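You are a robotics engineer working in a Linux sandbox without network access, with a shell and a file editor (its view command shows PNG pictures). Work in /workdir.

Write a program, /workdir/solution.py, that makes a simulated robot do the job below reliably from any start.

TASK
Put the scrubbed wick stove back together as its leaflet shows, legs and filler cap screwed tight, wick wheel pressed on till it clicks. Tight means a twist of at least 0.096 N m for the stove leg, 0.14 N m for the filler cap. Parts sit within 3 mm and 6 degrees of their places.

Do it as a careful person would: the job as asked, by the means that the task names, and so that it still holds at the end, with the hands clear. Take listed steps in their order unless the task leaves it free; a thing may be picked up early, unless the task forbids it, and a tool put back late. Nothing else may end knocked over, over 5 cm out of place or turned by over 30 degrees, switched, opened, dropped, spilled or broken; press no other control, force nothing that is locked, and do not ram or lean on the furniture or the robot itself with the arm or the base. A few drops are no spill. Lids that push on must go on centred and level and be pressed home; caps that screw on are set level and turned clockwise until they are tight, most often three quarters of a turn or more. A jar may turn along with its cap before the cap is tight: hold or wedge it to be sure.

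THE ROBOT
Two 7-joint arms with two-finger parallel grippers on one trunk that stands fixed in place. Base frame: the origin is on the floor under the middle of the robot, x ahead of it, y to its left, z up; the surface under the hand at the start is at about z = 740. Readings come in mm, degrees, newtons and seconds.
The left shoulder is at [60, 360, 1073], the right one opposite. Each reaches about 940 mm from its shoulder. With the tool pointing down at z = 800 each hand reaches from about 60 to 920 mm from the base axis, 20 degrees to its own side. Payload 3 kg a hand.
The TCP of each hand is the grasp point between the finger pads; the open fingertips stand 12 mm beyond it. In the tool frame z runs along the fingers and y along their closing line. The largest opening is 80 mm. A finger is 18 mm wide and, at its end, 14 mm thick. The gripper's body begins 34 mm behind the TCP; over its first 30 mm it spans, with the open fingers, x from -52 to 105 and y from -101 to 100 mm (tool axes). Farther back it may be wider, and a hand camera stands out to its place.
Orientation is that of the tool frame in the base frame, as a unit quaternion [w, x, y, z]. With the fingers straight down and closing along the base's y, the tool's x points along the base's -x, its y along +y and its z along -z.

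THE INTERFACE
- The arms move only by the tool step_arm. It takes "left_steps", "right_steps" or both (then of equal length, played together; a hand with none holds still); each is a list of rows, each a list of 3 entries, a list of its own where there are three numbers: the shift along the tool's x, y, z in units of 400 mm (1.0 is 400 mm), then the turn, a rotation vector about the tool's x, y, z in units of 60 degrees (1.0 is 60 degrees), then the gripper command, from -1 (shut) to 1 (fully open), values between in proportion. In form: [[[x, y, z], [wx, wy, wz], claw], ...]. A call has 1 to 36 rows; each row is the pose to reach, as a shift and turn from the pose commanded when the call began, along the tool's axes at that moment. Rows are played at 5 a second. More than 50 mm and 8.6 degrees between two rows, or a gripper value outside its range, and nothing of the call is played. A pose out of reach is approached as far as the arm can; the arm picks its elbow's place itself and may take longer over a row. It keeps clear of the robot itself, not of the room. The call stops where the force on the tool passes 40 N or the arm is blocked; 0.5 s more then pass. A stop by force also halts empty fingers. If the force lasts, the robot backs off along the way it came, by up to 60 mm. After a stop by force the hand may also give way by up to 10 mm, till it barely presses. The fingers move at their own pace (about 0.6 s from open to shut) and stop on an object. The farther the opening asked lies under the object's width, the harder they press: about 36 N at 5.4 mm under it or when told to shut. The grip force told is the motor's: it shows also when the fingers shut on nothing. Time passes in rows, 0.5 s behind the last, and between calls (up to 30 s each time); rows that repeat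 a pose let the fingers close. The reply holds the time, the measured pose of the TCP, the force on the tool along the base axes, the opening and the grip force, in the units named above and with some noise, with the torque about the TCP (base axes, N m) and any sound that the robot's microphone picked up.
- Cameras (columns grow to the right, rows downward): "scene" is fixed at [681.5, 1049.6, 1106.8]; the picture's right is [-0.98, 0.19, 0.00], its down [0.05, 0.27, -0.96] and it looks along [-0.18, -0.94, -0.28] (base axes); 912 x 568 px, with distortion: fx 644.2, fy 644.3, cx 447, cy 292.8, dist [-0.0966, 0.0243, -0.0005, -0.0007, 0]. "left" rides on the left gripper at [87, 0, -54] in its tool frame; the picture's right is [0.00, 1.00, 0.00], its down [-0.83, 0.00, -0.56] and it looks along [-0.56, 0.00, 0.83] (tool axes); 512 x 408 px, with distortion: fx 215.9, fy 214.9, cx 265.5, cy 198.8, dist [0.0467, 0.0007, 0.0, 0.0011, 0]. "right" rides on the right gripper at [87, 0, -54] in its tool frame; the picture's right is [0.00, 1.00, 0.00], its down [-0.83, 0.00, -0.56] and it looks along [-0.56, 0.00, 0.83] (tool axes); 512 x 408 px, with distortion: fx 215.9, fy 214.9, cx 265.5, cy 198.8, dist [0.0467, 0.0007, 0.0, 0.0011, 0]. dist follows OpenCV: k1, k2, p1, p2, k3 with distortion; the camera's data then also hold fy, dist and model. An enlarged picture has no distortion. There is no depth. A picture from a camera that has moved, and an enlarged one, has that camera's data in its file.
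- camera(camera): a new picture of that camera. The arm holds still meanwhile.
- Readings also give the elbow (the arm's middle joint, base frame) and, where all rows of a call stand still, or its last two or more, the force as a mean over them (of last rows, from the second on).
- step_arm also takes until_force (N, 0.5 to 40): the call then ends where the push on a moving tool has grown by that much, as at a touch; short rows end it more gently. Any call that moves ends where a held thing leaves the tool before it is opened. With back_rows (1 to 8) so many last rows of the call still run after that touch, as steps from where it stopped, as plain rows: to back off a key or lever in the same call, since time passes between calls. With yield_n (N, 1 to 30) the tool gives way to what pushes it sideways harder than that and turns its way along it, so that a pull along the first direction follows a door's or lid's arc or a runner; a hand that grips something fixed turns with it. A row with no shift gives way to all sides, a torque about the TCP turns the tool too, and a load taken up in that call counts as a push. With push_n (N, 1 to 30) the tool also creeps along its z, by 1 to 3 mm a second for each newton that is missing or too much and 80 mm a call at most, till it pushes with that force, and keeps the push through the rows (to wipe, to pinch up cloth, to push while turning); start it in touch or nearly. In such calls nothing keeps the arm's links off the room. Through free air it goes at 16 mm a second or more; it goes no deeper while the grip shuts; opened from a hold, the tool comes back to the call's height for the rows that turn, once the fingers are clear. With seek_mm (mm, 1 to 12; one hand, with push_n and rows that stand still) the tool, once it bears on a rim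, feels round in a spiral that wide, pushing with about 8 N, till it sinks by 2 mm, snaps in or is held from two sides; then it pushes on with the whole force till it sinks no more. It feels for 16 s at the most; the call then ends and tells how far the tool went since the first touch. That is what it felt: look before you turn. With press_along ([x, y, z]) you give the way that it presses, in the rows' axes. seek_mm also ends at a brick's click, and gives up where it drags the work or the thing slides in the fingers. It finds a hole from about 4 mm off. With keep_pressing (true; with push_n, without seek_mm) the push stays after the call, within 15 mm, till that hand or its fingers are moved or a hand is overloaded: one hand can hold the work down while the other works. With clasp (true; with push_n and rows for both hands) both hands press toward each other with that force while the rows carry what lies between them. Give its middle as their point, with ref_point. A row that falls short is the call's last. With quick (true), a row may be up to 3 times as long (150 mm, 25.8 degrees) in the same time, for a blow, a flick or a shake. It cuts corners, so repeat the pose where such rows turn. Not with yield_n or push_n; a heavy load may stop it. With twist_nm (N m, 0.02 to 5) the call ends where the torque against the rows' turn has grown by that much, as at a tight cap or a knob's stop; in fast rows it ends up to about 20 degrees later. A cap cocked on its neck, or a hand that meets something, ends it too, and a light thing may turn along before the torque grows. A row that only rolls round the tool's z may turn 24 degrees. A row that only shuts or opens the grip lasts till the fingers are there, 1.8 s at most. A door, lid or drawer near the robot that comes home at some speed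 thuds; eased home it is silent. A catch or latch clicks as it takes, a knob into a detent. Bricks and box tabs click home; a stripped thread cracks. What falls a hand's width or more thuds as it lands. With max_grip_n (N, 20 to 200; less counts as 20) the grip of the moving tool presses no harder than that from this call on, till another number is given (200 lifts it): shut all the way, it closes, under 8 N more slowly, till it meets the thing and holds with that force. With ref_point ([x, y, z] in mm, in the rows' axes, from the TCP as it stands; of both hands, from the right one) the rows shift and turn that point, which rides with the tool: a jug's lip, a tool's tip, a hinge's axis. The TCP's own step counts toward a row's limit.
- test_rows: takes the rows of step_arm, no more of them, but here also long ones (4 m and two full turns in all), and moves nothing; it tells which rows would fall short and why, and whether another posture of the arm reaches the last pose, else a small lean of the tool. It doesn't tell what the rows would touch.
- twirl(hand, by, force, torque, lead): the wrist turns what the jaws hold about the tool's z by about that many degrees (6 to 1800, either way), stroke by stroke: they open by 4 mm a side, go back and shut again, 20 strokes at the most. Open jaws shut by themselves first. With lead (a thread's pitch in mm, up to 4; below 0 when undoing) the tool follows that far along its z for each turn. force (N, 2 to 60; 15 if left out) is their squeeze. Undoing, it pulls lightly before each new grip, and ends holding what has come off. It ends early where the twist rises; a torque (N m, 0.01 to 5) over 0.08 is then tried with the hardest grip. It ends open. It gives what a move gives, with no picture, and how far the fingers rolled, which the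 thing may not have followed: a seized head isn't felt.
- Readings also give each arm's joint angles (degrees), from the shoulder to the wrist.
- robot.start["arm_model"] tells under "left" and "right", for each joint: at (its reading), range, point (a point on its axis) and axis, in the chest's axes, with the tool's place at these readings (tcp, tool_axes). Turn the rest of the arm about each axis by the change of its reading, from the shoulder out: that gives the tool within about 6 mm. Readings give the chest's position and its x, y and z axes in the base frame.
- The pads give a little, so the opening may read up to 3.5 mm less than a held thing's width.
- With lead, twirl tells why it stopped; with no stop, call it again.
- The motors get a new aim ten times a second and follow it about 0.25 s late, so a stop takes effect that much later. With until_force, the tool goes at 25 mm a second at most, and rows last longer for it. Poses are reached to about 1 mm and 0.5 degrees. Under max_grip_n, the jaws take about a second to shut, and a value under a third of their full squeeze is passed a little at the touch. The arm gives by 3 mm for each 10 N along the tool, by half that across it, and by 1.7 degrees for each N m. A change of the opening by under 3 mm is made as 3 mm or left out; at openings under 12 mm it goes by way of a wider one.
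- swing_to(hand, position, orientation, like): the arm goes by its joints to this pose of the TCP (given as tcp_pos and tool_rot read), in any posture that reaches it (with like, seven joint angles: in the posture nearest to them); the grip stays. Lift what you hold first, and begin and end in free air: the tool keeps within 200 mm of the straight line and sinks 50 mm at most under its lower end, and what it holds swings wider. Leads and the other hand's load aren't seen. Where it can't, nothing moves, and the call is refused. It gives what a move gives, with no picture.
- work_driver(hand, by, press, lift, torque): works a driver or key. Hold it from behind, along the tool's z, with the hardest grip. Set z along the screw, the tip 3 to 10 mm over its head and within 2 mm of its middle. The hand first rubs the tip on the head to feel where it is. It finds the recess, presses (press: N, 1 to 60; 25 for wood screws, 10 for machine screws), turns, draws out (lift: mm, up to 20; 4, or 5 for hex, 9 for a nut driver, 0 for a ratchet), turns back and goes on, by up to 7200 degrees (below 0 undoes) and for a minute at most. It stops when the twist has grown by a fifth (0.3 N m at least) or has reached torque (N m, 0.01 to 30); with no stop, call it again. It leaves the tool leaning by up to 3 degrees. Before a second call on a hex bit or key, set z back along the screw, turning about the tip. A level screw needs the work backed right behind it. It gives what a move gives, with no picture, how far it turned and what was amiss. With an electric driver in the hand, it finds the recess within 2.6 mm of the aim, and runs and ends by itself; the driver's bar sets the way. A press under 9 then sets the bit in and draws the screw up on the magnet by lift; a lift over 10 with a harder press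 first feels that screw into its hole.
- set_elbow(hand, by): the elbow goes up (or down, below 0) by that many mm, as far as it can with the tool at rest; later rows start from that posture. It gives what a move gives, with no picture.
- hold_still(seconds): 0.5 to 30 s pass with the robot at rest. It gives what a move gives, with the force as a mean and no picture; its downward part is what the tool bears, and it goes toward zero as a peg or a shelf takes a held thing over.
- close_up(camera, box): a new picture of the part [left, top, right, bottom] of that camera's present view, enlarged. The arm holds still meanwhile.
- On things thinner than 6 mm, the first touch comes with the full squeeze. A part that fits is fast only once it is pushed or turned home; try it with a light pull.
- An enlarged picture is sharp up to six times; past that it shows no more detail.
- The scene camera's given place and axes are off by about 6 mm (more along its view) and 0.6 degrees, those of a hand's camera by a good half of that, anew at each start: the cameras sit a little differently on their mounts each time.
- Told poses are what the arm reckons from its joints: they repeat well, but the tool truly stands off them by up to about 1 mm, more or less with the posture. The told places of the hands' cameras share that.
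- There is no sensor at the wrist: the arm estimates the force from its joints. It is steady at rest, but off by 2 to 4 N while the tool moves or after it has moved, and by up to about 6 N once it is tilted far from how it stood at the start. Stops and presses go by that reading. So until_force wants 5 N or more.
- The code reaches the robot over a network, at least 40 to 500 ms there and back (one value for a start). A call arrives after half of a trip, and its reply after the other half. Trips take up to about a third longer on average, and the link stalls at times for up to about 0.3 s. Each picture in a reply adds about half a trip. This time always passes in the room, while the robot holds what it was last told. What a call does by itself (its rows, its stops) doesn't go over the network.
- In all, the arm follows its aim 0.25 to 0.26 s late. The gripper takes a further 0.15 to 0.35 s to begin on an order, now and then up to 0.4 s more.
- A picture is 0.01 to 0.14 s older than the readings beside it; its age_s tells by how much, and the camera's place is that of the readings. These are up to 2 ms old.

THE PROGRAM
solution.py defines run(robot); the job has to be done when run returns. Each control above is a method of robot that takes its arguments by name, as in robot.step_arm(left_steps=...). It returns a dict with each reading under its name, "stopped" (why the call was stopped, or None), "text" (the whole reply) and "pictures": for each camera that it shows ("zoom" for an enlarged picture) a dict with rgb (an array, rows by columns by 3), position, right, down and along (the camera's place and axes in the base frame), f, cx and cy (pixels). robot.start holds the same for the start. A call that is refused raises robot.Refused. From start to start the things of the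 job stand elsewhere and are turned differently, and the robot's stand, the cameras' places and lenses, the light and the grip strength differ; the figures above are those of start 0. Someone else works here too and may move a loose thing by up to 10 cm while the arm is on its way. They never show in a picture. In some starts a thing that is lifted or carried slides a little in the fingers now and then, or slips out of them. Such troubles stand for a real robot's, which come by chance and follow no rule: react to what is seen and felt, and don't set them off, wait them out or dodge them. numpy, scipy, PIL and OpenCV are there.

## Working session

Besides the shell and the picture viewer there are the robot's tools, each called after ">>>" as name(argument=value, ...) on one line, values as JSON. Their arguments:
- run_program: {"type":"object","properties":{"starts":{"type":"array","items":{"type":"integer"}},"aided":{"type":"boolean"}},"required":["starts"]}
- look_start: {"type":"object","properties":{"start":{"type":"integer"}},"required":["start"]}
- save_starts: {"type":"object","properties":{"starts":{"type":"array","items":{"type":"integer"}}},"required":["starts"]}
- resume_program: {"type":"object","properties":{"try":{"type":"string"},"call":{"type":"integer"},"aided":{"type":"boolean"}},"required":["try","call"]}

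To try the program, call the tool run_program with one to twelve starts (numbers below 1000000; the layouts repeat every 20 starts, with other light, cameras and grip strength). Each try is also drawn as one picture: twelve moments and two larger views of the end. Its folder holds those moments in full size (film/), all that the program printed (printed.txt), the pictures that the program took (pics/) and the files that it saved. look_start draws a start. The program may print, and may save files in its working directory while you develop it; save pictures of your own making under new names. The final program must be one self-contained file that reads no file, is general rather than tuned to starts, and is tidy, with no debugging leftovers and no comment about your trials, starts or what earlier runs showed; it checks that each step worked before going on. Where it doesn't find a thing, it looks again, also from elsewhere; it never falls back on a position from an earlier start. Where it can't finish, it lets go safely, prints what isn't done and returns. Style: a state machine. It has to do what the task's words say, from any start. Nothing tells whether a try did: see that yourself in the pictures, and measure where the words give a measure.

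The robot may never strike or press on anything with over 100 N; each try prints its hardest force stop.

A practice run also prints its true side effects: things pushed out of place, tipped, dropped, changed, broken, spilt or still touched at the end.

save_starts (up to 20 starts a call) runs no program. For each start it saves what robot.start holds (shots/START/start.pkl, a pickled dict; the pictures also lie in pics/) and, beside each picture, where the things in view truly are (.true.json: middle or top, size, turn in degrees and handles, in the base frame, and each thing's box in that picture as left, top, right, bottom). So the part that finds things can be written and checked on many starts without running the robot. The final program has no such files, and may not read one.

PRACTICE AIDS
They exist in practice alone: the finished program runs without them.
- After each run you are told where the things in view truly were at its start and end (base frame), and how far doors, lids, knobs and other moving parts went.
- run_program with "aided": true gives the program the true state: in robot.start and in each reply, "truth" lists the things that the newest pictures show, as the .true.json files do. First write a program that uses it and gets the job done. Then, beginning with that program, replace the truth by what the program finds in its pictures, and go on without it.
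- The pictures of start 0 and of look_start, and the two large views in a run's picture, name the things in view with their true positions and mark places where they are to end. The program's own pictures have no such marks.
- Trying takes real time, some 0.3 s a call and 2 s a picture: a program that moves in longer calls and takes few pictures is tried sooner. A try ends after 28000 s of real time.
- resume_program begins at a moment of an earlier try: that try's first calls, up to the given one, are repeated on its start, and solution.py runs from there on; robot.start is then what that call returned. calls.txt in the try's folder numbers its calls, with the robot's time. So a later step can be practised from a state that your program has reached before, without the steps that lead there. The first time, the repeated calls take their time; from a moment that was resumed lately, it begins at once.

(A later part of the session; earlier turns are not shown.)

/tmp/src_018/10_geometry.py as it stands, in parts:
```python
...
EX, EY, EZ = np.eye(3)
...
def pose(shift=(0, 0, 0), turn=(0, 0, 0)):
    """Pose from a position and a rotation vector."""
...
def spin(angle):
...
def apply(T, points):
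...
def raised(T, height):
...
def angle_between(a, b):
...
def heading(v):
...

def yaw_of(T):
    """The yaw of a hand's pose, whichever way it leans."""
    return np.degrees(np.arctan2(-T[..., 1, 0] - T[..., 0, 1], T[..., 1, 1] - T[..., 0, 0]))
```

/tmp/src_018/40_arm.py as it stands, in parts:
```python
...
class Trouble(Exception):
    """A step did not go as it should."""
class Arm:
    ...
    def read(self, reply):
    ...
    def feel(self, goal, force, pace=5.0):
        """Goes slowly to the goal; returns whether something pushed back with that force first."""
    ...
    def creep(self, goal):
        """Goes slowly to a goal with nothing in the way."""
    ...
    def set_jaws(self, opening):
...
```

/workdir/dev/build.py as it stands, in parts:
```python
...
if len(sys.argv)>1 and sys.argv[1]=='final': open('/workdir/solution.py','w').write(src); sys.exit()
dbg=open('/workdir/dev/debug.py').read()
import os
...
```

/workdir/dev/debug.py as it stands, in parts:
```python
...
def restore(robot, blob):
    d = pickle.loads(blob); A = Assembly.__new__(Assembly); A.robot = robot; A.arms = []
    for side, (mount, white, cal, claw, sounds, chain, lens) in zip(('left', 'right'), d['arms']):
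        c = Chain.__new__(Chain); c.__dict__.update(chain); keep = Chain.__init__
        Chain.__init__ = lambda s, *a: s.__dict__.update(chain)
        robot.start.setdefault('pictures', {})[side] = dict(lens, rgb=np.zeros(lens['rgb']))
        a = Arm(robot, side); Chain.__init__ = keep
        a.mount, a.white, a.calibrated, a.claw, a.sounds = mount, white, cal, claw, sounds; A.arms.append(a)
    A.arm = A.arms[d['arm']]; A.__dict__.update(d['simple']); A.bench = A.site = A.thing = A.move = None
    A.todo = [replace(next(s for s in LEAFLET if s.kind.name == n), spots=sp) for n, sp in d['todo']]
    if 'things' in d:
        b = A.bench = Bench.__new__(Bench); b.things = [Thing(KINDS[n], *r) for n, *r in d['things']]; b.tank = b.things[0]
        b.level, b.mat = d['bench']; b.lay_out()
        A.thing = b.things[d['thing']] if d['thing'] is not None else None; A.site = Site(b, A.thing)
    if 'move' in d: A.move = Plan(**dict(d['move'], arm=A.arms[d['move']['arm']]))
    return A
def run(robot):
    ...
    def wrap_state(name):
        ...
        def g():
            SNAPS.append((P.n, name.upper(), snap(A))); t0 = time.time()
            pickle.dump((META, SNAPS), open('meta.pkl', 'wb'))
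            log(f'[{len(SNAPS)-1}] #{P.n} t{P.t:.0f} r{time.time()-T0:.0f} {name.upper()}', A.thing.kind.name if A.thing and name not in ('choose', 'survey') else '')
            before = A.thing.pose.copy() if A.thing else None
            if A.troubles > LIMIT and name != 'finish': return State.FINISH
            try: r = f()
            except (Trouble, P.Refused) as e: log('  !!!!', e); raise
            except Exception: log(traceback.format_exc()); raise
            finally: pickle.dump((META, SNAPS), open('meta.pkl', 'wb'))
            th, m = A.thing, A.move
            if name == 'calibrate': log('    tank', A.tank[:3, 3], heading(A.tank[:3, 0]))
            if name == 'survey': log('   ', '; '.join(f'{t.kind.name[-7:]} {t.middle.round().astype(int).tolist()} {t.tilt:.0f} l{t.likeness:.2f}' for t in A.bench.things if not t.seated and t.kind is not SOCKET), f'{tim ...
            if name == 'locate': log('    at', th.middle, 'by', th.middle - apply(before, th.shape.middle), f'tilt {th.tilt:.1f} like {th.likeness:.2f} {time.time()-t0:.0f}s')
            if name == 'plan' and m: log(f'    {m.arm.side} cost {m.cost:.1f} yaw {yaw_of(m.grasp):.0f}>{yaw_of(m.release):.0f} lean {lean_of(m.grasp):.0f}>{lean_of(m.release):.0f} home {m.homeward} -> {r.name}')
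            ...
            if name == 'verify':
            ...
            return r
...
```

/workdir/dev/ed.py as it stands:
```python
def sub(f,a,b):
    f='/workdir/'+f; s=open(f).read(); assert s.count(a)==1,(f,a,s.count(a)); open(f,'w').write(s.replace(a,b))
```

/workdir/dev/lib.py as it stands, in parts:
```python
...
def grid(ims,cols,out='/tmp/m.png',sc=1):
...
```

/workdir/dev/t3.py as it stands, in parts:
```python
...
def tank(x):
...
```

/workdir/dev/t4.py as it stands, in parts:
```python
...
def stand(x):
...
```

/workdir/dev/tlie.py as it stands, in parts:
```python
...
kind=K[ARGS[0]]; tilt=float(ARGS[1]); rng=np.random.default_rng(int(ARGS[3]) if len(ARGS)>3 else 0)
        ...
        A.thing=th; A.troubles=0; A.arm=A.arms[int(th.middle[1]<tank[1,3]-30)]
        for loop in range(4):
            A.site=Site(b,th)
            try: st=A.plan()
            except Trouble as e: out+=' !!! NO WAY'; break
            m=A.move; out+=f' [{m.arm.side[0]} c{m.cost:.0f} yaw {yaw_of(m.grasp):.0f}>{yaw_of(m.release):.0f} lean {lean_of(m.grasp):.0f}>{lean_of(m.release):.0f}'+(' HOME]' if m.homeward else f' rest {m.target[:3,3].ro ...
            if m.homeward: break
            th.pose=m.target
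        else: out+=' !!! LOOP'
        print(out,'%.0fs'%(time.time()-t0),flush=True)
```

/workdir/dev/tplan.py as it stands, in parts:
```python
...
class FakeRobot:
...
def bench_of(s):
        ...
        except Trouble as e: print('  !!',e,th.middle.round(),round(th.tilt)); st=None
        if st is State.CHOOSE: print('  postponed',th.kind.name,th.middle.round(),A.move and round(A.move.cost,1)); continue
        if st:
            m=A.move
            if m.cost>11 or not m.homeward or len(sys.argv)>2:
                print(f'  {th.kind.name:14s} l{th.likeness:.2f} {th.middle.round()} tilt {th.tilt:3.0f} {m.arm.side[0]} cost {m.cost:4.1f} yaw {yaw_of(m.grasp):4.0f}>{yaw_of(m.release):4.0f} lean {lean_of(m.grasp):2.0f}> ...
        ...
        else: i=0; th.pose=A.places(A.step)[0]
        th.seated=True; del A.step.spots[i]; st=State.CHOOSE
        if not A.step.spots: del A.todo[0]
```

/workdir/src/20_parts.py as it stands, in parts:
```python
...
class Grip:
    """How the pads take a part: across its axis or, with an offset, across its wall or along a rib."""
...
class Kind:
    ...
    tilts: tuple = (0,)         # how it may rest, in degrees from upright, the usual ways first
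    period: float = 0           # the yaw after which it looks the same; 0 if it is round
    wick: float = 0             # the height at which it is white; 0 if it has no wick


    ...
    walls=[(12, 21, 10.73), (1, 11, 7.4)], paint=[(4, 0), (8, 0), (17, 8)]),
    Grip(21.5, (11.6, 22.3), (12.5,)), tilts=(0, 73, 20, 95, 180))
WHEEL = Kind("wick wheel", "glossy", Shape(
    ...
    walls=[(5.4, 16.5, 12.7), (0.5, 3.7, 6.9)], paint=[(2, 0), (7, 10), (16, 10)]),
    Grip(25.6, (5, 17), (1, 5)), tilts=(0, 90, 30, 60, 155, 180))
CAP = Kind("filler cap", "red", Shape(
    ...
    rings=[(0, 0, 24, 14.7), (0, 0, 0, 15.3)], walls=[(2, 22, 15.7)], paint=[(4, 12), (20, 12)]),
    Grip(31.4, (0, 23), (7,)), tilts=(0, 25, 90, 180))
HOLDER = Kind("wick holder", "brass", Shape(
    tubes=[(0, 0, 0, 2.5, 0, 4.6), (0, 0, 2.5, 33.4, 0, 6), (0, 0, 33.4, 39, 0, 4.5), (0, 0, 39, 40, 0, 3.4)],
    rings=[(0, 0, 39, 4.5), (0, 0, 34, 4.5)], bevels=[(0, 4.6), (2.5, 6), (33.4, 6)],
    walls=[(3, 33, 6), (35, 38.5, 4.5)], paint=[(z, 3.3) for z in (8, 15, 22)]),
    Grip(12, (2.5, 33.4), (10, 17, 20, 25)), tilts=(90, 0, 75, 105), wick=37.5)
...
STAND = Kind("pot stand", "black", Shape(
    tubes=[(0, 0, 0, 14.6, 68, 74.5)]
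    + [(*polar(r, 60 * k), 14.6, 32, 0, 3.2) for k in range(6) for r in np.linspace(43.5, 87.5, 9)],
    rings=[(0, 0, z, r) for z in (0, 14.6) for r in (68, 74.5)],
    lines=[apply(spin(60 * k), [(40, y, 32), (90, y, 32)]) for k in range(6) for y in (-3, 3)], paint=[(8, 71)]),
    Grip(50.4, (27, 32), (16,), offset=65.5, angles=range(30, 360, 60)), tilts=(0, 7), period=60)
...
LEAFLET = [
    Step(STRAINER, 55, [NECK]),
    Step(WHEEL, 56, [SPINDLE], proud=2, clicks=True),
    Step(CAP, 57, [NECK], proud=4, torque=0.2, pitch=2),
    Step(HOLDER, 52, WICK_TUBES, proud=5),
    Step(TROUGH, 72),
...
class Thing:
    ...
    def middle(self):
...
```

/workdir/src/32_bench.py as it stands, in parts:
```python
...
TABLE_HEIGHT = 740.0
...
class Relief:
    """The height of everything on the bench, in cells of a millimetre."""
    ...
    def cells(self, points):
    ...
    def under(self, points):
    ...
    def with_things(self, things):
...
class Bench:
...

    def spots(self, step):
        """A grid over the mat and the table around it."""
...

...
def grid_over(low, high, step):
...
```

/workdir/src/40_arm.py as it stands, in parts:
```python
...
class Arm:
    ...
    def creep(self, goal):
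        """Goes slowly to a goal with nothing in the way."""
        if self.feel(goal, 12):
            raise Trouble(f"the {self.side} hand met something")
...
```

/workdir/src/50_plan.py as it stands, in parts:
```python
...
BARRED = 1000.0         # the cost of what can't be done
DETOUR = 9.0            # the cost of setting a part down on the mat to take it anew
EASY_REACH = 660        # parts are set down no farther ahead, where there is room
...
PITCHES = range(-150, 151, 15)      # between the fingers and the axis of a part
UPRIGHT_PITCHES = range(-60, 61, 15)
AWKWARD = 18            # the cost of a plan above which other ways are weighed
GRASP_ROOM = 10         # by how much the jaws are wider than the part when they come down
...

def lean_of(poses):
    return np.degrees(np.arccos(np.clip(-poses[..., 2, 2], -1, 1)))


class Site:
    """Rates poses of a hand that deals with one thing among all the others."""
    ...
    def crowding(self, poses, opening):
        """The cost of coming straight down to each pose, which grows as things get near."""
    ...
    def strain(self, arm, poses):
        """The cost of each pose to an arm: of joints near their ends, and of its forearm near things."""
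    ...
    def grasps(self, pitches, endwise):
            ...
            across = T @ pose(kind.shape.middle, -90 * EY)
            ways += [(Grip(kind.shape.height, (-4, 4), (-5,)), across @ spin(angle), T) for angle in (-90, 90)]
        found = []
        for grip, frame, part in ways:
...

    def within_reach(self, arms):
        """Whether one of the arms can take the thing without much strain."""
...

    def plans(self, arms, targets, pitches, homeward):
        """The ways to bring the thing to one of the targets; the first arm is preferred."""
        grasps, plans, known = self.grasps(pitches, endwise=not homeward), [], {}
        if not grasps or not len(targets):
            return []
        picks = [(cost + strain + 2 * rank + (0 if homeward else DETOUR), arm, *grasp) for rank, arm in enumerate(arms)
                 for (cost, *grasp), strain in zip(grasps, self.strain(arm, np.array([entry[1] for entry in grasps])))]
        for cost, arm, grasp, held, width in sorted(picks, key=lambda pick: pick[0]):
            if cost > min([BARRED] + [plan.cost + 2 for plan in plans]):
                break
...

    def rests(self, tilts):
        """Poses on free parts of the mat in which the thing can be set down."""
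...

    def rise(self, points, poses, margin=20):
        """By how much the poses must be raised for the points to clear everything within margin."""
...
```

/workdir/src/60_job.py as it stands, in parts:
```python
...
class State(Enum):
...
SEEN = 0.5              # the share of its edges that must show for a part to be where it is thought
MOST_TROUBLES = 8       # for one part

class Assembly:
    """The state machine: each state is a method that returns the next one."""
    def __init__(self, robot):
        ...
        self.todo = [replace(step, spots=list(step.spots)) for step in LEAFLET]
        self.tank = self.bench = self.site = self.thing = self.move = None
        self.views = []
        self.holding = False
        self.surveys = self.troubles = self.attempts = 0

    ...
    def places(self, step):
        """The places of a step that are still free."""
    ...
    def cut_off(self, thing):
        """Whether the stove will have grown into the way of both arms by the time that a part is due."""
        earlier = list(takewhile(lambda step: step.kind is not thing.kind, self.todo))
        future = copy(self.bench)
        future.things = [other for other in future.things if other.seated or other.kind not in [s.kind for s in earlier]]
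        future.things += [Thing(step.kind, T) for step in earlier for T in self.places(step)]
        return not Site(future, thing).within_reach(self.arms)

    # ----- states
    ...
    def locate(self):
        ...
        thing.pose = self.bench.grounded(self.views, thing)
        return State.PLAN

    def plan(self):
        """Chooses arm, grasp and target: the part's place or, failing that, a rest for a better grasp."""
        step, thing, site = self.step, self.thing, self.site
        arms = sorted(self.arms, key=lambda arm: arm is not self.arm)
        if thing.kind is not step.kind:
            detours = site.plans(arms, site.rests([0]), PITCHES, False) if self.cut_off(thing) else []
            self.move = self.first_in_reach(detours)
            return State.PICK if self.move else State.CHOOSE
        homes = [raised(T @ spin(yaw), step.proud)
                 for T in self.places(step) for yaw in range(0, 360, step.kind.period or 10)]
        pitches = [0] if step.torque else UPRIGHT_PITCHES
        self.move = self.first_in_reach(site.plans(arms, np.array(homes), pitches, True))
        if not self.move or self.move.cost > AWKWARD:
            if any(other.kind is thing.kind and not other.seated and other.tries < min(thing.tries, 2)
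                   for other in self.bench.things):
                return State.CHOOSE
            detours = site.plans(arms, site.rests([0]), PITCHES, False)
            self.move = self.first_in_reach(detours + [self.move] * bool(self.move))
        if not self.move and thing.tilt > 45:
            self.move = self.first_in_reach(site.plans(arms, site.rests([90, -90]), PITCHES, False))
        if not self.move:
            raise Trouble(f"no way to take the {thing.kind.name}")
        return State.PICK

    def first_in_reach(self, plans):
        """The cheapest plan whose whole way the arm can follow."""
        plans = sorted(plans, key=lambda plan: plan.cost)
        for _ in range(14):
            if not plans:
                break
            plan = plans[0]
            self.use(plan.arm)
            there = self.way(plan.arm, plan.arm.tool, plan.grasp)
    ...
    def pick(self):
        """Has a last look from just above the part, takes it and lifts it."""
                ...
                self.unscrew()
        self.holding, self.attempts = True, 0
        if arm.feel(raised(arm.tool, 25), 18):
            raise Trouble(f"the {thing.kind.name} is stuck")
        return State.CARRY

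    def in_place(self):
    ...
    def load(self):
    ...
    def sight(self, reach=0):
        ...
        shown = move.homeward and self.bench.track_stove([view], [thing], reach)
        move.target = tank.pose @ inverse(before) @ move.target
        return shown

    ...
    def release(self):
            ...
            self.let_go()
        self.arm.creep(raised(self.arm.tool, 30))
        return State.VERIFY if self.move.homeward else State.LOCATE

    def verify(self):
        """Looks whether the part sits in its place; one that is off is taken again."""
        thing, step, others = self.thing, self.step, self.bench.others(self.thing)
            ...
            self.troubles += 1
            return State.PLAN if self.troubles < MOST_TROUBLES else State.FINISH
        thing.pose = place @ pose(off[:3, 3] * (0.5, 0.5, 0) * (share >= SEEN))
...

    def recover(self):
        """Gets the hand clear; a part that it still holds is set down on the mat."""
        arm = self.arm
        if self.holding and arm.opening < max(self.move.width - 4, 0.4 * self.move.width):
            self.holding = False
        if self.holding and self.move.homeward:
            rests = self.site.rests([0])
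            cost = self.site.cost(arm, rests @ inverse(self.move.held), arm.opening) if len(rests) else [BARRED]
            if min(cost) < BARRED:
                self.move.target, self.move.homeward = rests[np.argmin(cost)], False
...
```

```bash
cd /workdir && python - <<'E'
exec(open('dev/ed.py').read())
P='src/50_plan.py'; J='src/60_job.py'
sub('src/20_parts.py','''    period: float = 0           # the yaw''','''    steady: float = 0           # the tilt from which it falls back upright
    period: float = 0           # the yaw''')
sub('src/20_parts.py','tilts=(0, 73, 20, 95, 180))','tilts=(0, 73, 20, 95, 180), steady=15)')
sub('src/20_parts.py','tilts=(0, 90, 30, 60, 155, 180))','tilts=(0, 90, 30, 60, 155, 180), steady=15)')
sub('src/20_parts.py','tilts=(0, 25, 90, 180))','tilts=(0, 25, 90, 180), steady=30)')
sub('src/32_bench.py','''    def spots(self, step):''','''    def holding(self, things):
        """The bench as it would be with these things on it."""
        bench = copy(self)
        bench.things = list(things)
        return bench

    def spots(self, step):''')
s=open(P).read()
a=s.index('    def within_reach'); b=s.index('    def plans(')
s=s[:a]+'''    def picks(self, arms, pitches, endwise):
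        """The grasps that an arm can reach, each with its cost and that arm; the first arm is preferred."""
        grasps = self.grasps(pitches, endwise)
        poses = np.array([entry[1] for entry in grasps])
        picks = [(cost + strain + 2 * rank, arm, *grasp) for rank, arm in enumerate(arms if grasps else [])
                 for (cost, *grasp), strain in zip(grasps, self.strain(arm, poses)) if strain < BARRED]
        return sorted(picks, key=lambda pick: pick[0])

'''+s[b:]
a=s.index('    def plans('); b=s.index('            if cost > min([BARRED]')
s=s[:a]+'''    def plans(self, arms, targets, pitches, homeward):
        """The ways to bring the thing to one of the targets."""
        plans, known, targets = [], {}, np.array(targets)
        for cost, arm, grasp, held, width in self.picks(arms, pitches, not homeward) if len(targets) else []:
            cost += 0 if homeward else DETOUR
'''+s[b:]
a=s.index('    def rests('); b=s.index('    def rise(')
s=s[:a]+'''    def rests(self, tilts, count=3, away_from=None):
        """Poses, at so many free spots of the mat, in which the thing can be set down."""
        shape = self.thing.shape
        reach = shape.radius + (shape.height / 2 if any(tilts) else 0)
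        free = ndimage.distance_transform_edt(abs(self.relief.heights - self.bench.level) < 1)
        spots = grid_over(*self.bench.mat, 10)
        room = np.minimum(Relief(self.relief.corner, free).under(spots) - reach, 60)
        merit = room - np.linalg.norm(spots[:, :2] - self.thing.middle[:2], axis=1) / 15 - BARRED * (room < 5)
        merit -= np.maximum(spots[:, 0] - EASY_REACH, 0) / 2
        if away_from:
            merit -= BARRED * (np.linalg.norm(spots[:, :2] - away_from.middle[:2], axis=1) < 150 + reach)
        poses = []
        for _ in range(count):
            if merit.max() < -BARRED / 2:
                break
            spot = spots[merit.argmax()]
            merit -= BARRED * (np.linalg.norm(spots - spot, axis=1) < 100)
            for yaw, tilt, roll in product(range(0, 360, 20), tilts, (0, 180) if any(tilts) else (0,)):
                T = pose(spot, EZ * yaw) @ pose(turn=EY * tilt) @ pose(-shape.middle, EZ * roll)
                poses.append(raised(T, self.bench.level + 0.5 - apply(T, shape.hull)[:, 2].min()))
        return poses

    def uprighting(self, arms):
        """The ways to set the thing down so that it comes to stand."""
        return (self.plans(arms, self.rests([0]), PITCHES, False)
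                or self.plans(arms, self.rests([self.thing.kind.steady]), PITCHES, False))

    def laying(self, arms, homes):
        """The ways to lay the thing down so that it can then be brought home or stood up."""
        if self.thing.tilt > 120:
            return self.plans(arms, self.rests([90, 105]), PITCHES, False)
        rests, ahead, outlook = self.rests([90], 6), copy(self), []
        for T in rests[::2]:
            ahead.thing = Thing(self.thing.kind, T)
            onward = ahead.plans(arms, homes, UPRIGHT_PITCHES, True) if homes else ahead.uprighting(arms)
            outlook += 2 * [min([BARRED] + [plan.cost for plan in onward])]
        limit = min([BARRED] + [cost + 4 for cost in outlook])
        return self.plans(arms, [T for T, cost in zip(rests, outlook) if cost < limit], PITCHES, False)

    def obstacle(self, arms):
        """A loose thing in the way of the grasp that the fewest of them bar; None if there is none."""
        others = self.bench.others(self.thing)
        loose = [other for other in others if other.kind.grip and not other.seated
                 and np.linalg.norm(other.middle - self.thing.middle) < 150 + other.shape.radius]
        picks = Site(self.bench.holding(set(others) - set(loose)), self.thing).picks(arms, PITCHES, True)
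        if not picks or not loose:
            return None
        bars = np.array([[site.crowding([grasp], width + GRASP_ROOM)[0] >= BARRED for *_, grasp, _, width in picks]
                         for other in loose for site in [Site(self.bench.holding([other]))]])
        best = np.argmin([pick[0] for pick in picks] + 5 * bars.sum(0) + BARRED * ~bars.any(0))
        return loose[bars[:, best].argmax()] if bars.any() else None

'''+s[b:]
open(P,'w').write(s)

sub(J,'''        future = copy(self.bench)
        future.things = [other for other in future.things if other.seated or other.kind not in [s.kind for s in earlier]]
        future.things += [Thing(step.kind, T) for step in earlier for T in self.places(step)]
        return not Site(future, thing).within_reach(self.arms)
''','''        kinds = [step.kind for step in earlier]
        future = [other for other in self.bench.things if other.seated or other.kind not in kinds]
        future += [Thing(step.kind, T) for step in earlier for T in self.places(step)]
        picks = Site(self.bench.holding(future), thing).picks(self.arms, UPRIGHT_PITCHES, endwise=False)
        return not picks or picks[0][0] > AWKWARD + 1
''')
sub(J,'''self.thing = self.move = None
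''','''self.thing = self.move = None
        self.blocked = None         # the part that another is being moved away from
''')
s=open(J).read()
a=s.index('    def plan(self):'); b=s.index('    def first_in_reach')
s=s[:a]+'''    def plan(self):
        """Chooses arm, grasp and target: the part's place or, failing that, a rest for a better grasp."""
        step, thing, site = self.step, self.thing, self.site
        arms = sorted(self.arms, key=lambda arm: arm is not self.arm)
        blocked, self.blocked = self.blocked, None
        if self.troubles >= MOST_TROUBLES:
            return State.FINISH
        if thing.kind is not step.kind:
            rests = site.rests([90 * (thing.tilt > 45)], away_from=blocked) if blocked or self.cut_off(thing) else []
            self.move = self.first_in_reach(site.plans(arms, rests, PITCHES, False))
            return State.PICK if self.move else State.CHOOSE
        fellows = [other for other in self.bench.others(thing) if other.kind is thing.kind and not other.seated]
        spared = sum(other.tilt > 45 for other in fellows) if thing.tilt < 45 else 0
        homes = [raised(T @ spin(yaw), step.proud) for T in self.places(step)[:max(len(step.spots) - spared, 1)]
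                 for yaw in range(0, 360, step.kind.period or 10)]
        self.move = self.first_in_reach(site.plans(arms, homes, [0] if step.torque else UPRIGHT_PITCHES, True))
        if not self.move or self.move.cost > AWKWARD:
            if any(other.tries < min(thing.tries, 2) for other in fellows):
                return State.CHOOSE
            self.move = self.first_in_reach(site.uprighting(arms) + [self.move] * bool(self.move))
        if not self.move and thing.tilt > 45:
            self.move = self.first_in_reach(site.laying(arms, [] if step.torque else homes))
        if self.move:
            return State.PICK
        obstacle = site.obstacle(arms)
        if not obstacle:
            raise Trouble(f"no way to take the {thing.kind.name}")
        self.thing, self.blocked = obstacle, thing
        self.troubles += 1
        return State.LOCATE

'''+s[b:]
a=s.index('    def recover(self):'); b=s.index('        self.holding = False\n        arm.set_jaws(arm.opening + 6)')
s=s[:a]+'''    def recover(self):
        """Gets the hand clear; a part that it still holds goes back to where it was, or straight down."""
        arm, move = self.arm, self.move
        if self.holding and arm.opening > max(move.width - 4, 0.4 * move.width):
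            if move.target is not move.origin:
                move.target, move.homeward = move.origin, False
                return State.CARRY
            arm.feel(raised(arm.tool, TABLE_HEIGHT - apply(arm.tool, self.load())[:, 2].min()), 7, pace=2.5)
'''+s[b:]
open(J,'w').write(s)
sub(J,'''        self.holding, self.attempts = True, 0
        if arm.feel(raised(arm.tool, 25), 18):
            raise Trouble(f"the {thing.kind.name} is stuck")
''','''        if arm.feel(raised(arm.tool, 25), 18):
            raise Trouble(f"the {thing.kind.name} is stuck")
        self.holding, self.attempts = True, 0
''')
sub(J,'''        move.target = tank.pose @ inverse(before) @ move.target
        return shown''','''        if shown:
            move.target = tank.pose @ inverse(before) @ move.target
        if np.linalg.norm(tank.pose - before) > 3:
            self.site = Site(self.bench, thing)
        return shown''')
sub(J,'''        self.arm.creep(raised(self.arm.tool, 30))
        return State.VERIFY if self.move.homeward else State.LOCATE''','''        self.arm.creep(raised(self.arm.tool, 30))
        if self.move.homeward:
            return State.VERIFY
        self.troubles += 1
        return State.LOCATE''')
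sub(J,'''            return State.PLAN if self.troubles < MOST_TROUBLES else State.FINISH''','''            return State.PLAN''')
sub(J,'MOST_TROUBLES = 8       # for one part','MOST_TROUBLES = 12      # mishaps and detours for one part')
sub('src/40_arm.py','''        if self.feel(goal, 12):''','''        if self.feel(goal, 12, 5.0 if lean_of(goal) < 35 else 2.5):''')
sub(P,'''def lean_of(poses):
    return np.degrees(np.arccos(np.clip(-poses[..., 2, 2], -1, 1)))


''','')
sub('src/10_geometry.py','''def yaw_of(T):''','''def lean_of(T):
    """By how much the fingers of a hand at T are off the vertical."""
    return np.degrees(np.arccos(np.clip(-T[..., 2, 2], -1, 1)))


def yaw_of(T):''')
sub('dev/tlie.py','''        for loop in range(4):
            A.site=Site(b,th)
            try: st=A.plan()
            except Trouble as e: out+=' !!! NO WAY'; break
''','''        keep=[t.pose for t in b.things]
        for loop in range(8):
            A.site=Site(b,A.thing)
            try: st=A.plan()
            except Trouble as e: out+=' !!! NO WAY'; break
            if st is State.LOCATE: out+=f' <clear {A.thing.kind.name}>'; continue
            if st is State.CHOOSE: A.thing=th; continue
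''')
sub('dev/tlie.py','''            th.pose=m.target
        else: out+=' !!! LOOP'
''','''            tl=angle_between(m.target[:3,2],EZ); A.thing.pose=m.target if tl<1 or abs(tl-90)<1 else (lambda T:raised(T,b.level-apply(T,kind.shape.hull)[:,2].min()))(pose(m.target[:3,3],EZ*heading(m.target[:3,2]))@pose(turn=EY*90*(tl>45)))
        else: out+=' !!! LOOP'
        for t,T in zip(b.things,keep): t.pose=T
''')
E
python dev/tlie.py "wick holder" 90 "[21,23,27,28]" > /tmp/o1 2>&1 & python dev/tlie.py "filler cap" 90 "[21,23]" >/tmp/o2 2>&1;  python dev/tlie.py "filler cap" 180 "[21,23]" >>/tmp/o2 2>&1; wait; cat /tmp/o1 /tmp/o2
```

```text
21 [419. 393. 746.] h -97: [l c15 yaw -97>-100 lean 0>0 rest [594. 276. 757.] t90] [l c12 yaw -100>-120 lean 45>45 HOME] 14s
21 [387. 396. 746.] h   1: [l c16 yaw 1>-120 lean 45>45 HOME] 0s
21 [424. 287. 756.] h  63: <clear leg> [r c14 yaw 40>40 lean 0>0 rest [571.  16. 751.] t0] [l c17 yaw 63>-80 lean 45>45 HOME] 15s
23 [416. 129. 756.] h 152: [l c21 yaw -28>-60 lean 0>0 rest [610. 248. 756.] t90] [l c15 yaw 120>-120 lean 45>45 HOME] 14s
23 [316.  79. 746.] h-127: !!! NO WAY 15s
23 [371. 171. 756.] h 129: !!! NO WAY 16s
27 [364. 225. 746.] h-136: [l c14 yaw -136>-120 lean 45>45 HOME] 0s
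27 [366. 142. 746.] h-151: [l c13 yaw -151>-120 lean 45>45 HOME] 0s
27 [361. 131. 746.] h -26: [l c20 yaw -26>-120 lean 30>60 HOME] 1s
28 [364. 202. 746.] h -64: [l c26 yaw 26>10 lean 15>15 rest [627. 287. 756.] t90] [l c11 yaw -80>-120 lean 45>45 HOME] 14s
28 [377. 114. 746.] h  81: !!! NO WAY 13s
28 [361. 120. 746.] h-161: [l c13 yaw -161>-120 lean 45>45 HOME] 0s
21 [ 446. -511.  766.] h   6: [r c16 yaw 6>140 lean 30>30 rest [ 496. -458.  759.] t30] [r c6 yaw 60>60 lean 0>0 HOME] 1s
21 [ 467. -434.  766.] h -97: [r c17 yaw 83>-0 lean 30>30 rest [ 507. -444.  759.] t30] [r c6 yaw 60>60 lean 0>0 HOME] 1s
21 [ 435. -431.  766.] h   1: [r c16 yaw 1>140 lean 30>30 rest [ 496. -458.  759.] t30] [r c6 yaw 60>60 lean 0>0 HOME] 1s
23 [ 385. -567.  755.] h  63: [r c22 yaw -117>-0 lean 15>45 rest [ 486. -395.  758.] t30] [r c6 yaw 50>50 lean 0>0 HOME] 1s
23 [ 286. -556.  755.] h-127: [r c18 yaw 53>-0 lean 30>30 rest [ 492. -395.  766.] t90] [r c19 yaw -0>-0 lean 15>45 rest [ 486. -395.  758.] t30] [r c6 yaw 50>50 lean 0>0 HOME] 56s
23 [ 356. -525.  755.] h  -7: [r c20 yaw 173>-0 lean 15>45 rest [ 386. -435.  758.] t30] [r c8 yaw 60>60 lean 0>0 HOME] 1s
21 [ 446. -511.  762.] h   6: [r c18 yaw 126>0 lean 30>45 rest [ 503. -454.  772.] t105] [r c18 yaw -0>-0 lean 15>45 rest [ 497. -454.  759.] t30] [r c6 yaw 60>60 lean 0>0 HOME] 2s
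21 [ 467. -434.  762.] h -97: [r c18 yaw -7>140 lean 45>30 rest [ 510. -451.  772.] t105] [r c18 yaw 140>120 lean 30>30 rest [ 504. -449.  759.] t30] [r c6 yaw 60>60 lean 0>0 HOME] 2s
21 [ 435. -431.  762.] h   1: [r c18 yaw -9>80 lean 45>30 rest [ 489. -465.  772.] t105] [r c17 yaw 80>140 lean 30>30 rest [ 496. -458.  759.] t30] [r c6 yaw 60>60 lean 0>0 HOME] 2s
23 [ 385. -567.  752.] h  63: <clear flame spreader> [r c14 yaw -90>-0 lean 22>0 rest [ 530. -325.  750.] t0] [r c19 yaw 43>140 lean 45>30 rest [ 449. -422.  771.] t105] [r c18 yaw 140>140 lean 30>30 rest [ 445. -419.  758.] t30] [r c7 yaw 50>50 lean 0>0 HOME] 6s
23 [ 356. -525.  752.] h  -7: [r c20 yaw -177>60 lean 30>45 rest [ 486. -385.  771.] t105] [r c18 yaw -120>120 lean 30>30 rest [ 483. -400.  758.] t30] [r c6 yaw 50>50 lean 0>0 HOME] 2s
23 [ 299. -484.  752.] h 112: [r c20 yaw -28>120 lean 45>30 rest [ 486. -405.  771.] t105] [r c17 yaw 120>120 lean 30>30 rest [ 483. -400.  758.] t30] [r c6 yaw 50>50 lean 0>0 HOME] 2s
```

```bash
cd /workdir && cat > /tmp/d1.py <<'E'
import sys; sys.argv=['x','[]']
exec(open('/workdir/dev/tplan.py').read())
ims=[]
for s,mid,h in [(23,(316,79,746),-127),(23,(371,171,756),129),(28,(377,114,746),81)]:
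    b,n=bench_of(s); A=Assembly(FakeRobot(n)); A.bench=b
    same=[t for t in b.things if t.kind is HOLDER]; th=same[-1]
    for T,t in zip(A.places(LEAFLET[3]),same[:-1]): t.pose,t.seated=T,True
    th.pose=pose(mid,EZ*h)@pose(turn=EY*90)@pose(-HOLDER.shape.middle)
    site=Site(b,th); g=site.grasps(PITCHES,True); p=site.picks(A.arms,PITCHES,True)
    print(s,len(g),[(round(x[0]),x[1].side,round(yaw_of(x[2])),round(lean_of(x[2])),x[4]) for x in p[:8]])
    homes=[raised(A.places(LEAFLET[3])[-1]@spin(y),5) for y in range(0,360,10)]
    l=site.laying(A.arms,homes); print('  laying',[(round(x.cost),x.target[:3,3].round()) for x in l[:3]], 'rests',[T[:2,3].round() for T in site.rests([90],6)[::36]])
    H=b.room.with_things(b.things); c=H.cells(np.array(mid,float)); im=np.clip((H.heights[c[0]-120:c[0]+420,c[1]-420:c[1]+330]-735)*4,0,255).astype(np.uint8); ims.append(im[::-1,::-1])
grid(ims,2)
E
python /tmp/d1.py
```

```text
23 0 []
  laying [] rests [array([ 490., -265.]), array([ 480., -365.]), array([490., 115.]), array([580., 265.]), array([430., 325.]), array([ 380., -415.])]
23 0 []
  laying [] rests [array([490., 115.]), array([ 490., -265.]), array([ 480., -365.]), array([580., 265.]), array([430., 325.]), array([440., 225.])]
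28 0 []
  laying [] rests [array([540., 107.]), array([ 550., -363.]), array([610., 267.]), array([650., -33.]), array([470., 237.]), array([480., 337.])]
```

View /tmp/m.png

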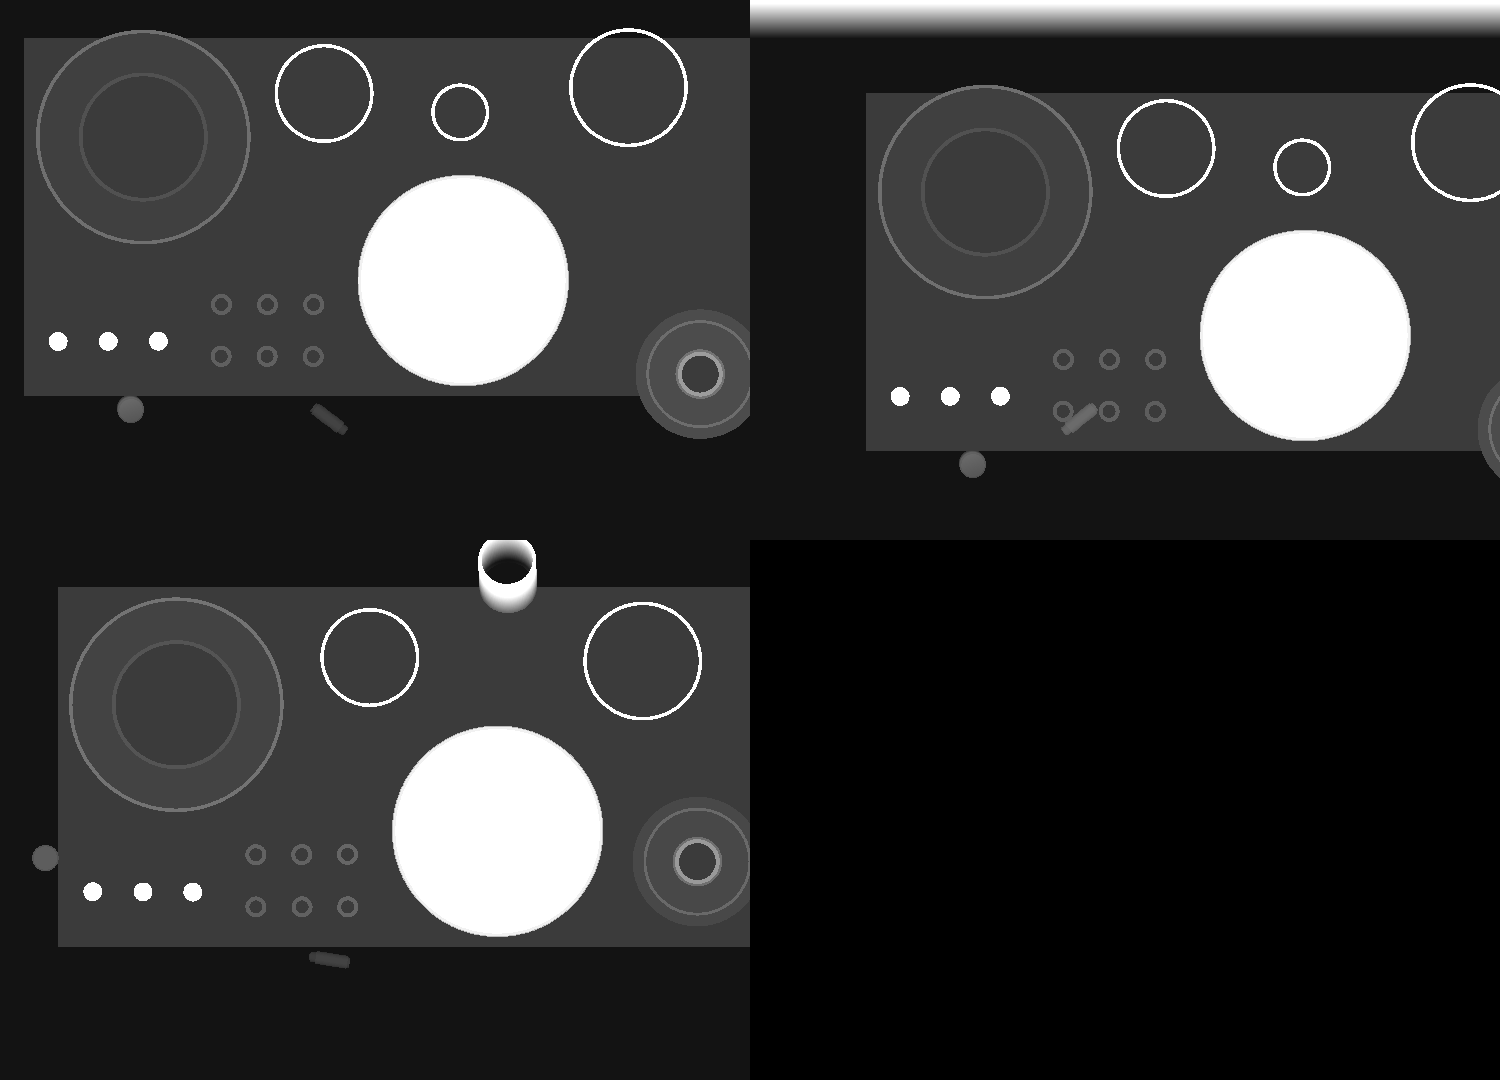

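```bash
cd /workdir && python - <<'E'
exec(open('dev/ed.py').read())
P='src/50_plan.py'
sub(P,'''            ways += [(Grip(kind.shape.height, (-4, 4), (-5,)), across @ spin(angle), T) for angle in (-90, 90)]
''','''            slants = ENDWISE_SLANTS if kind.shape.height > 4 * kind.shape.radius else ENDWISE_SLANTS[:1]
            ways += [(Grip(kind.shape.height, (-4, 4), (-5,)), across @ spin(angle + slant) @ pose(EX * shift), T)
                     for angle in (-90, 90) for slant, shift in slants]
''')
sub(P,'''AWKWARD = 18 ''','''ENDWISE_SLANTS = [(0, 0), (-15, 0), (15, 0), (-30, 0), (30, 0), *product((-10, 0, 10), (-6, 6))]    # turn and shift
AWKWARD = 18 ''')
E
python /tmp/d1.py | cut -c1-250; python dev/tlie.py "wick holder" 90 "[21,23,27,28]" 1 > /tmp/o1 2>&1 & python dev/tlie.py "wick holder" 90 "[30,32,35,39]" 2 >/tmp/o2 2>&1; wait; cat /tmp/o1 /tmp/o2
```

```text
23 17 [(5, 'left', -7, 0, np.float64(40.0)), (5, 'left', 173, 0, np.float64(40.0)), (6, 'right', 173, 0, np.float64(40.0)), (6, 'right', -7, 0, np.float64(40.0)), (6, 'left', -27, 0, np.float64(40.0)), (7, 'left', -7, 15, np.float64(40.0)), (8, 'righ
  laying [(15, array([610., 282., 756.])), (15, array([615., 278., 756.])), (15, array([603., 285., 756.]))] rests [array([ 490., -265.]), array([ 480., -365.]), array([490., 115.]), array([580., 265.]), array([430., 325.]), array([ 380., -415.])]
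23 20 [(6, 'right', 69, 0, np.float64(40.0)), (7, 'left', 69, 0, np.float64(40.0)), (7, 'right', 69, 15, np.float64(40.0)), (7, 'left', -131, 0, np.float64(40.0)), (7, 'right', 49, 0, np.float64(40.0)), (8, 'left', 49, 0, np.float64(40.0)), (8, 'righ
  laying [(16, array([ 515., -378.,  756.])), (16, array([ 510., -382.,  756.])), (16, array([603., 245., 756.]))] rests [array([490., 115.]), array([ 490., -265.]), array([ 480., -365.]), array([580., 265.]), array([430., 325.]), array([440., 225.])
28 17 [(5, 'left', 1, 0, np.float64(40.0)), (5, 'left', -179, 0, np.float64(40.0)), (6, 'right', 1, 0, np.float64(40.0)), (6, 'right', -179, 0, np.float64(40.0)), (6, 'left', -9, 0, np.float64(40.0)), (6, 'left', 171, 0, np.float64(40.0)), (7, 'right
  laying [(14, array([627., 247., 756.])), (14, array([620., 250., 756.])), (15, array([633., 247., 756.]))] rests [array([540., 107.]), array([ 550., -363.]), array([610., 267.]), array([650., -33.]), array([470., 237.]), array([480., 337.])]
21 [383. 397. 746.] h -18: [l c15 yaw -118>-120 lean 0>0 rest [572. 263. 757.] t90] [l c11 yaw -20>-120 lean 45>45 HOME] 14s
21 [361. 378. 746.] h 163: [l c17 yaw 63>0 lean 15>15 rest [594. 236. 757.] t90] [l c13 yaw 100>-120 lean 45>45 HOME] 14s
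21 [411. 317. 756.] h  -7: <clear leg> [r c14 yaw 40>40 lean 0>0 rest [571.  16. 751.] t0] [l c19 yaw -7>-80 lean 45>45 HOME] 17s
23 [387. 157. 756.] h -30: [l c16 yaw -130>-120 lean 0>0 rest [581. 272. 756.] t90] [l c14 yaw -20>-120 lean 30>60 HOME] 15s
23 [317. 127. 746.] h  22: [l c18 yaw 22>0 lean 15>15 rest [580. 265. 756.] t90] [l c12 yaw -0>-120 lean 45>45 HOME] 15s
23 [413. 125. 756.] h -89: [l c20 yaw -89>-80 lean 0>0 rest [597. 285. 756.] t90] [l c13 yaw -80>-120 lean 30>60 HOME] 14s
27 [420. 221. 756.] h 170: [r c16 yaw 170>-130 lean 45>45 HOME] 0s
27 [350. 119. 746.] h-101: [l c18 yaw -101>-120 lean 30>60 HOME] 1s
27 [414. 234. 756.] h 174: [r c18 yaw -6>90 lean 30>60 HOME] 1s
28 [358. 161. 746.] h -99: [l c16 yaw -99>-120 lean 30>60 HOME] 0s
28 [443. 126. 756.] h  71: !!! NO WAY 13s
28 [465. 114. 756.] h  26: [l c25 yaw -94>-20 lean 15>15 rest [633. 247. 756.] t90] [l c14 yaw 100>-120 lean 30>60 HOME] 14s
30 [557. 327. 756.] h  20: [l c14 yaw 20>-120 lean 30>60 HOME] 0s
30 [518. 319. 756.] h  54: [l c24 yaw -21>-15 lean 15>15 rest [690. 348. 757.] t90] [l c12 yaw 60>-120 lean 45>45 HOME] 12s
30 [537. 320. 756.] h-132: [l c18 yaw -72>-60 lean 30>30 rest [710. 382. 757.] t90] [l c14 yaw -120>-120 lean 30>60 HOME] 12s
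32 [358. 108. 746.] h -42: [l c15 yaw -42>-20 lean 15>15 rest [611. 323. 757.] t90] [l c12 yaw -20>-120 lean 45>45 HOME] 14s
32 [452. 169. 756.] h 179: [l c20 yaw -91>-50 lean 0>0 rest [645. 329. 757.] t90] [l c14 yaw -140>-110 lean 30>60 HOME] 14s
32 [357. 100. 746.] h 164: [r c16 yaw 164>-140 lean 45>45 HOME] 0s
35 [413. 400. 746.] h  -9: [l c18 yaw -89>-100 lean 15>15 rest [631. 324. 757.] t90] [l c13 yaw -20>-120 lean 30>60 HOME] 14s
35 [308. 400. 746.] h 162: [l c19 yaw 102>20 lean 15>15 rest [647. 297. 757.] t90] [l c14 yaw 80>-110 lean 45>45 HOME] 13s
35 [395. 369. 756.] h-178: <clear leg> [l c14 yaw 21>20 lean 15>15 rest [650. 317. 751.] t0] [r c17 yaw -178>-130 lean 45>45 HOME] 16s
39 [388.  64. 756.] h-160: [r c19 yaw 95>-25 lean 15>15 rest [ 487. -414.  757.] t90] [r c13 yaw 80>-130 lean 45>45 HOME] 13s
39 [286.  44. 746.] h 161: [l c15 yaw 161>-120 lean 45>45 HOME] 0s
39 [311.  43. 746.] h 132: [r c15 yaw 132>-130 lean 45>45 HOME] 0s
```

```bash
cd /workdir && python - <<'E'
exec(open('dev/ed.py').read())
sub('dev/debug.py',"A.bench = A.site = A.thing = A.move = None","A.bench = A.site = A.thing = A.move = A.blocked = None")
sub('dev/debug.py',"if A.troubles > LIMIT and name != 'finish'","if A.troubles > LIMIT and name in ('survey', 'plan')")
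sub('dev/tplan.py',"        if st is State.CHOOSE: print(","        if st is State.LOCATE: print('  clear',A.thing.kind.name); continue\n        if st is State.CHOOSE: print(")
sub('dev/tplan.py',"th.seated=True; del","A.troubles=0; th.seated=True; del")
sub('dev/tplan.py',"if m.cost>11 or","if m.cost>11 or th.kind is STAND or")
E
python dev/tplan.py "[21,23,27,28]" > /tmp/o1 2>&1 & python dev/tplan.py "[30,32,35,39]" > /tmp/o2 2>&1; wait; cat /tmp/o1 /tmp/o2
```

```text
== 21 [ 456. -104.] [[-115.0, -440.0], [243.0, 440.0]]
  pot stand      l0.92 [ 686. -471.  767.] tilt   0 r cost  4.2 yaw   16>  -0 lean  0> 0 crowd 0.0 0.0  0.4s
== 23 [455. -55.] [[-115.0, -440.0], [242.0, 439.0]]
  wick holder    l0.85 [316. 218. 745.] tilt  91 r cost 15.4 yaw -176>-170 lean 46>45 crowd 0.5 0.5  0.8s
  pot stand      l0.72 [ 648. -468.  764.] tilt   7 r cost  5.2 yaw  -45>  60 lean  7> 0 crowd 0.0 0.0  0.5s
== 27 [505. -55.] [[-115.0, -438.0], [243.0, 440.0]]
  wick wheel     l0.73 [378. 261. 752.] tilt  91 r cost 18.2 yaw   19>  30 lean  1> 0 crowd 1.5 0.0 REST [ 565. -381.] 15.4s
  wick wheel     l0.73 [ 560. -373.  763.] tilt  90 r cost 15.1 yaw  120> 160 lean 30>60 crowd 0.5 2.0  0.4s
  wick holder    l0.91 [365. 149. 745.] tilt  90 r cost 17.9 yaw -180>-180 lean 45>45 crowd 2.5 0.5  0.6s
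  wick holder    l0.72 [473. 340. 770.] tilt   0 l cost 23.9 yaw   -0>-130 lean 60>60 crowd 6.5 1.0  1.3s
  pot stand      l0.85 [ 716. -430.  765.] tilt   0 r cost  4.0 yaw   17>   0 lean  0> 0 crowd 0.0 0.0  0.4s
== 28 [505. -54.] [[-115.0, -439.0], [244.0, 439.0]]
  wick wheel     l0.83 [478. 398. 749.] tilt   0 l cost 12.6 yaw  -80> -60 lean 15>15 crowd 6.5 0.0  1.1s
  postponed wick holder [438. 404. 746.] None
  wick holder    l0.81 [405. 262. 769.] tilt   0 r cost 11.6 yaw    0> 180 lean 30>30 crowd 1.5 0.0  1.4s
  clear leg
  leg            l0.94 [445. 351. 823.] tilt   0 l cost 13.0 yaw  -40> -40 lean  0> 0 crowd 0.0 0.0 REST [630. 267.] 0.7s
  postponed leg [630. 267. 823.] None
  wick holder    l0.71 [438. 404. 746.] tilt  91 l cost 20.2 yaw  -98>  -0 lean 16>15 crowd 3.5 0.5 REST [470. 337.] 11.9s
  wick holder    l0.71 [490. 337. 756.] tilt  90 l cost 13.4 yaw   -0>-120 lean 30>60 crowd 0.5 0.5  0.2s
  pot stand      l0.91 [ 701. -435.  765.] tilt   0 r cost  4.1 yaw   32>  -0 lean  0> 0 crowd 0.0 0.0  0.3s
== 30 [555.  45.] [[-115.0, -440.0], [243.0, 441.0]]
  wick wheel     l0.85 [540. 373. 760.] tilt   0 l cost 15.0 yaw -170>-170 lean 30>30 crowd 6.5 0.5  0.5s
  wick holder    l0.71 [546. 507. 747.] tilt  90 l cost 11.7 yaw   98>-170 lean 45>45 crowd 0.5 0.0  1.0s
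  pot stand      l0.82 [ 788. -311.  766.] tilt   0 r cost  4.0 yaw   67>  60 lean  0> 0 crowd 0.0 0.0  0.3s
== 32 [505.  -4.] [[-115.0, -440.0], [244.0, 438.0]]
  fuel strainer  l0.89 [ 385. -464.  750.] tilt  69 r cost 18.7 yaw -103>  70 lean  9>60 crowd 0.0 0.5  1.2s
  pot stand      l0.89 [ 687. -406.  765.] tilt   0 r cost  4.0 yaw   -3>  -0 lean  0> 0 crowd 0.0 0.0  0.5s
== 35 [454. -55.] [[-114.0, -438.0], [244.0, 440.0]]
  wick wheel     l0.87 [354. 416. 752.] tilt  90 l cost 15.2 yaw  -96>-130 lean 30>60 crowd 0.5 1.0  0.8s
  wick holder    l0.79 [426. 345. 769.] tilt   0 l cost 17.9 yaw  -10>-130 lean 60>60 crowd 0.5 1.0  0.8s
  wick holder    l0.67 [365. 360. 770.] tilt   0 l cost 19.8 yaw  -40>-110 lean 45>45 crowd 3.5 0.5  1.8s
  pot stand      l0.72 [ 666. -440.  764.] tilt   8 r cost  4.6 yaw  -35>  60 lean  8> 0 crowd 0.0 0.0  0.3s
== 39 [455. -55.] [[-115.0, -439.0], [243.0, 439.0]]
  wick wheel     l0.81 [318. 162. 752.] tilt  90 l cost 18.1 yaw -151>-170 lean 45>45 crowd 3.5 2.0  1.6s
  wick holder    l0.83 [317. 381. 747.] tilt  91 r cost 13.9 yaw -178>-180 lean 46>45 crowd 0.5 0.0  0.9s
  wick holder    l0.78 [359. 231. 770.] tilt   0 r cost 12.7 yaw   80>-180 lean 30>30 crowd 3.5 0.0  1.4s
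  wick holder    l0.78 [359. 259. 770.] tilt   0 r cost 15.0 yaw    0>-150 lean 30>30 crowd 4.5 0.0  1.3s
  pot stand      l0.75 [ 661. -458.  763.] tilt   7 r cost  5.0 yaw  -25>   0 lean  7> 0 crowd 0.0 0.0  0.4s
```

```bash
cd /workdir && python - <<'E'
exec(open('dev/ed.py').read())
sub('src/60_job.py','''        if self.move:
            return State.PICK
        obstacle = site.obstacle(arms)
        if not obstacle:
            raise Trouble(f"no way to take the {thing.kind.name}")
        self.thing, self.blocked = obstacle, thing
        self.troubles += 1
        return State.LOCATE
''','''        if not self.move or (lean_of(self.move.grasp) > thing.tilt + 35 and self.troubles < 4):
            if obstacle := site.obstacle(arms):
                self.thing, self.blocked = obstacle, thing
                self.troubles += 1
                return State.LOCATE
        if not self.move:
            raise Trouble(f"no way to take the {thing.kind.name}")
        return State.PICK
''')
E
python --version; python dev/tplan.py "[27,35]" ; LIMIT=7 python dev/build.py
```

```text
Python 3.13.15
== 27 [505. -55.] [[-115.0, -438.0], [243.0, 440.0]]
  wick wheel     l0.73 [378. 261. 752.] tilt  91 r cost 18.2 yaw   19>  30 lean  1> 0 crowd 1.5 0.0 REST [ 565. -381.] 13.9s
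  wick wheel     l0.73 [ 560. -373.  763.] tilt  90 r cost 15.1 yaw  120> 160 lean 30>60 crowd 0.5 2.0  0.2s
  wick holder    l0.91 [365. 149. 745.] tilt  90 r cost 17.9 yaw -180>-180 lean 45>45 crowd 2.5 0.5  0.5s
  clear leg
  leg            l0.97 [444. 351. 823.] tilt   0 l cost 12.9 yaw  -40> -40 lean  0> 0 crowd 0.0 0.0 REST [670. 177.] 0.6s
  postponed leg [670. 177. 823.] None
  pot stand      l0.85 [ 716. -430.  765.] tilt   0 r cost  4.0 yaw   17>   0 lean  0> 0 crowd 0.0 0.0  0.3s
== 35 [454. -55.] [[-114.0, -438.0], [244.0, 440.0]]
  wick wheel     l0.87 [354. 416. 752.] tilt  90 l cost 15.2 yaw  -96>-130 lean 30>60 crowd 0.5 1.0  0.3s
  clear leg
  leg            l0.94 [395. 351. 822.] tilt   0 l cost 13.9 yaw   21>  20 lean 15>15 crowd 0.0 0.0 REST [650. 317.] 0.7s
  postponed leg [650. 317. 824.] None
  pot stand      l0.72 [ 666. -440.  764.] tilt   8 r cost  4.6 yaw  -35>  60 lean  8> 0 crowd 0.0 0.0  0.3s
```

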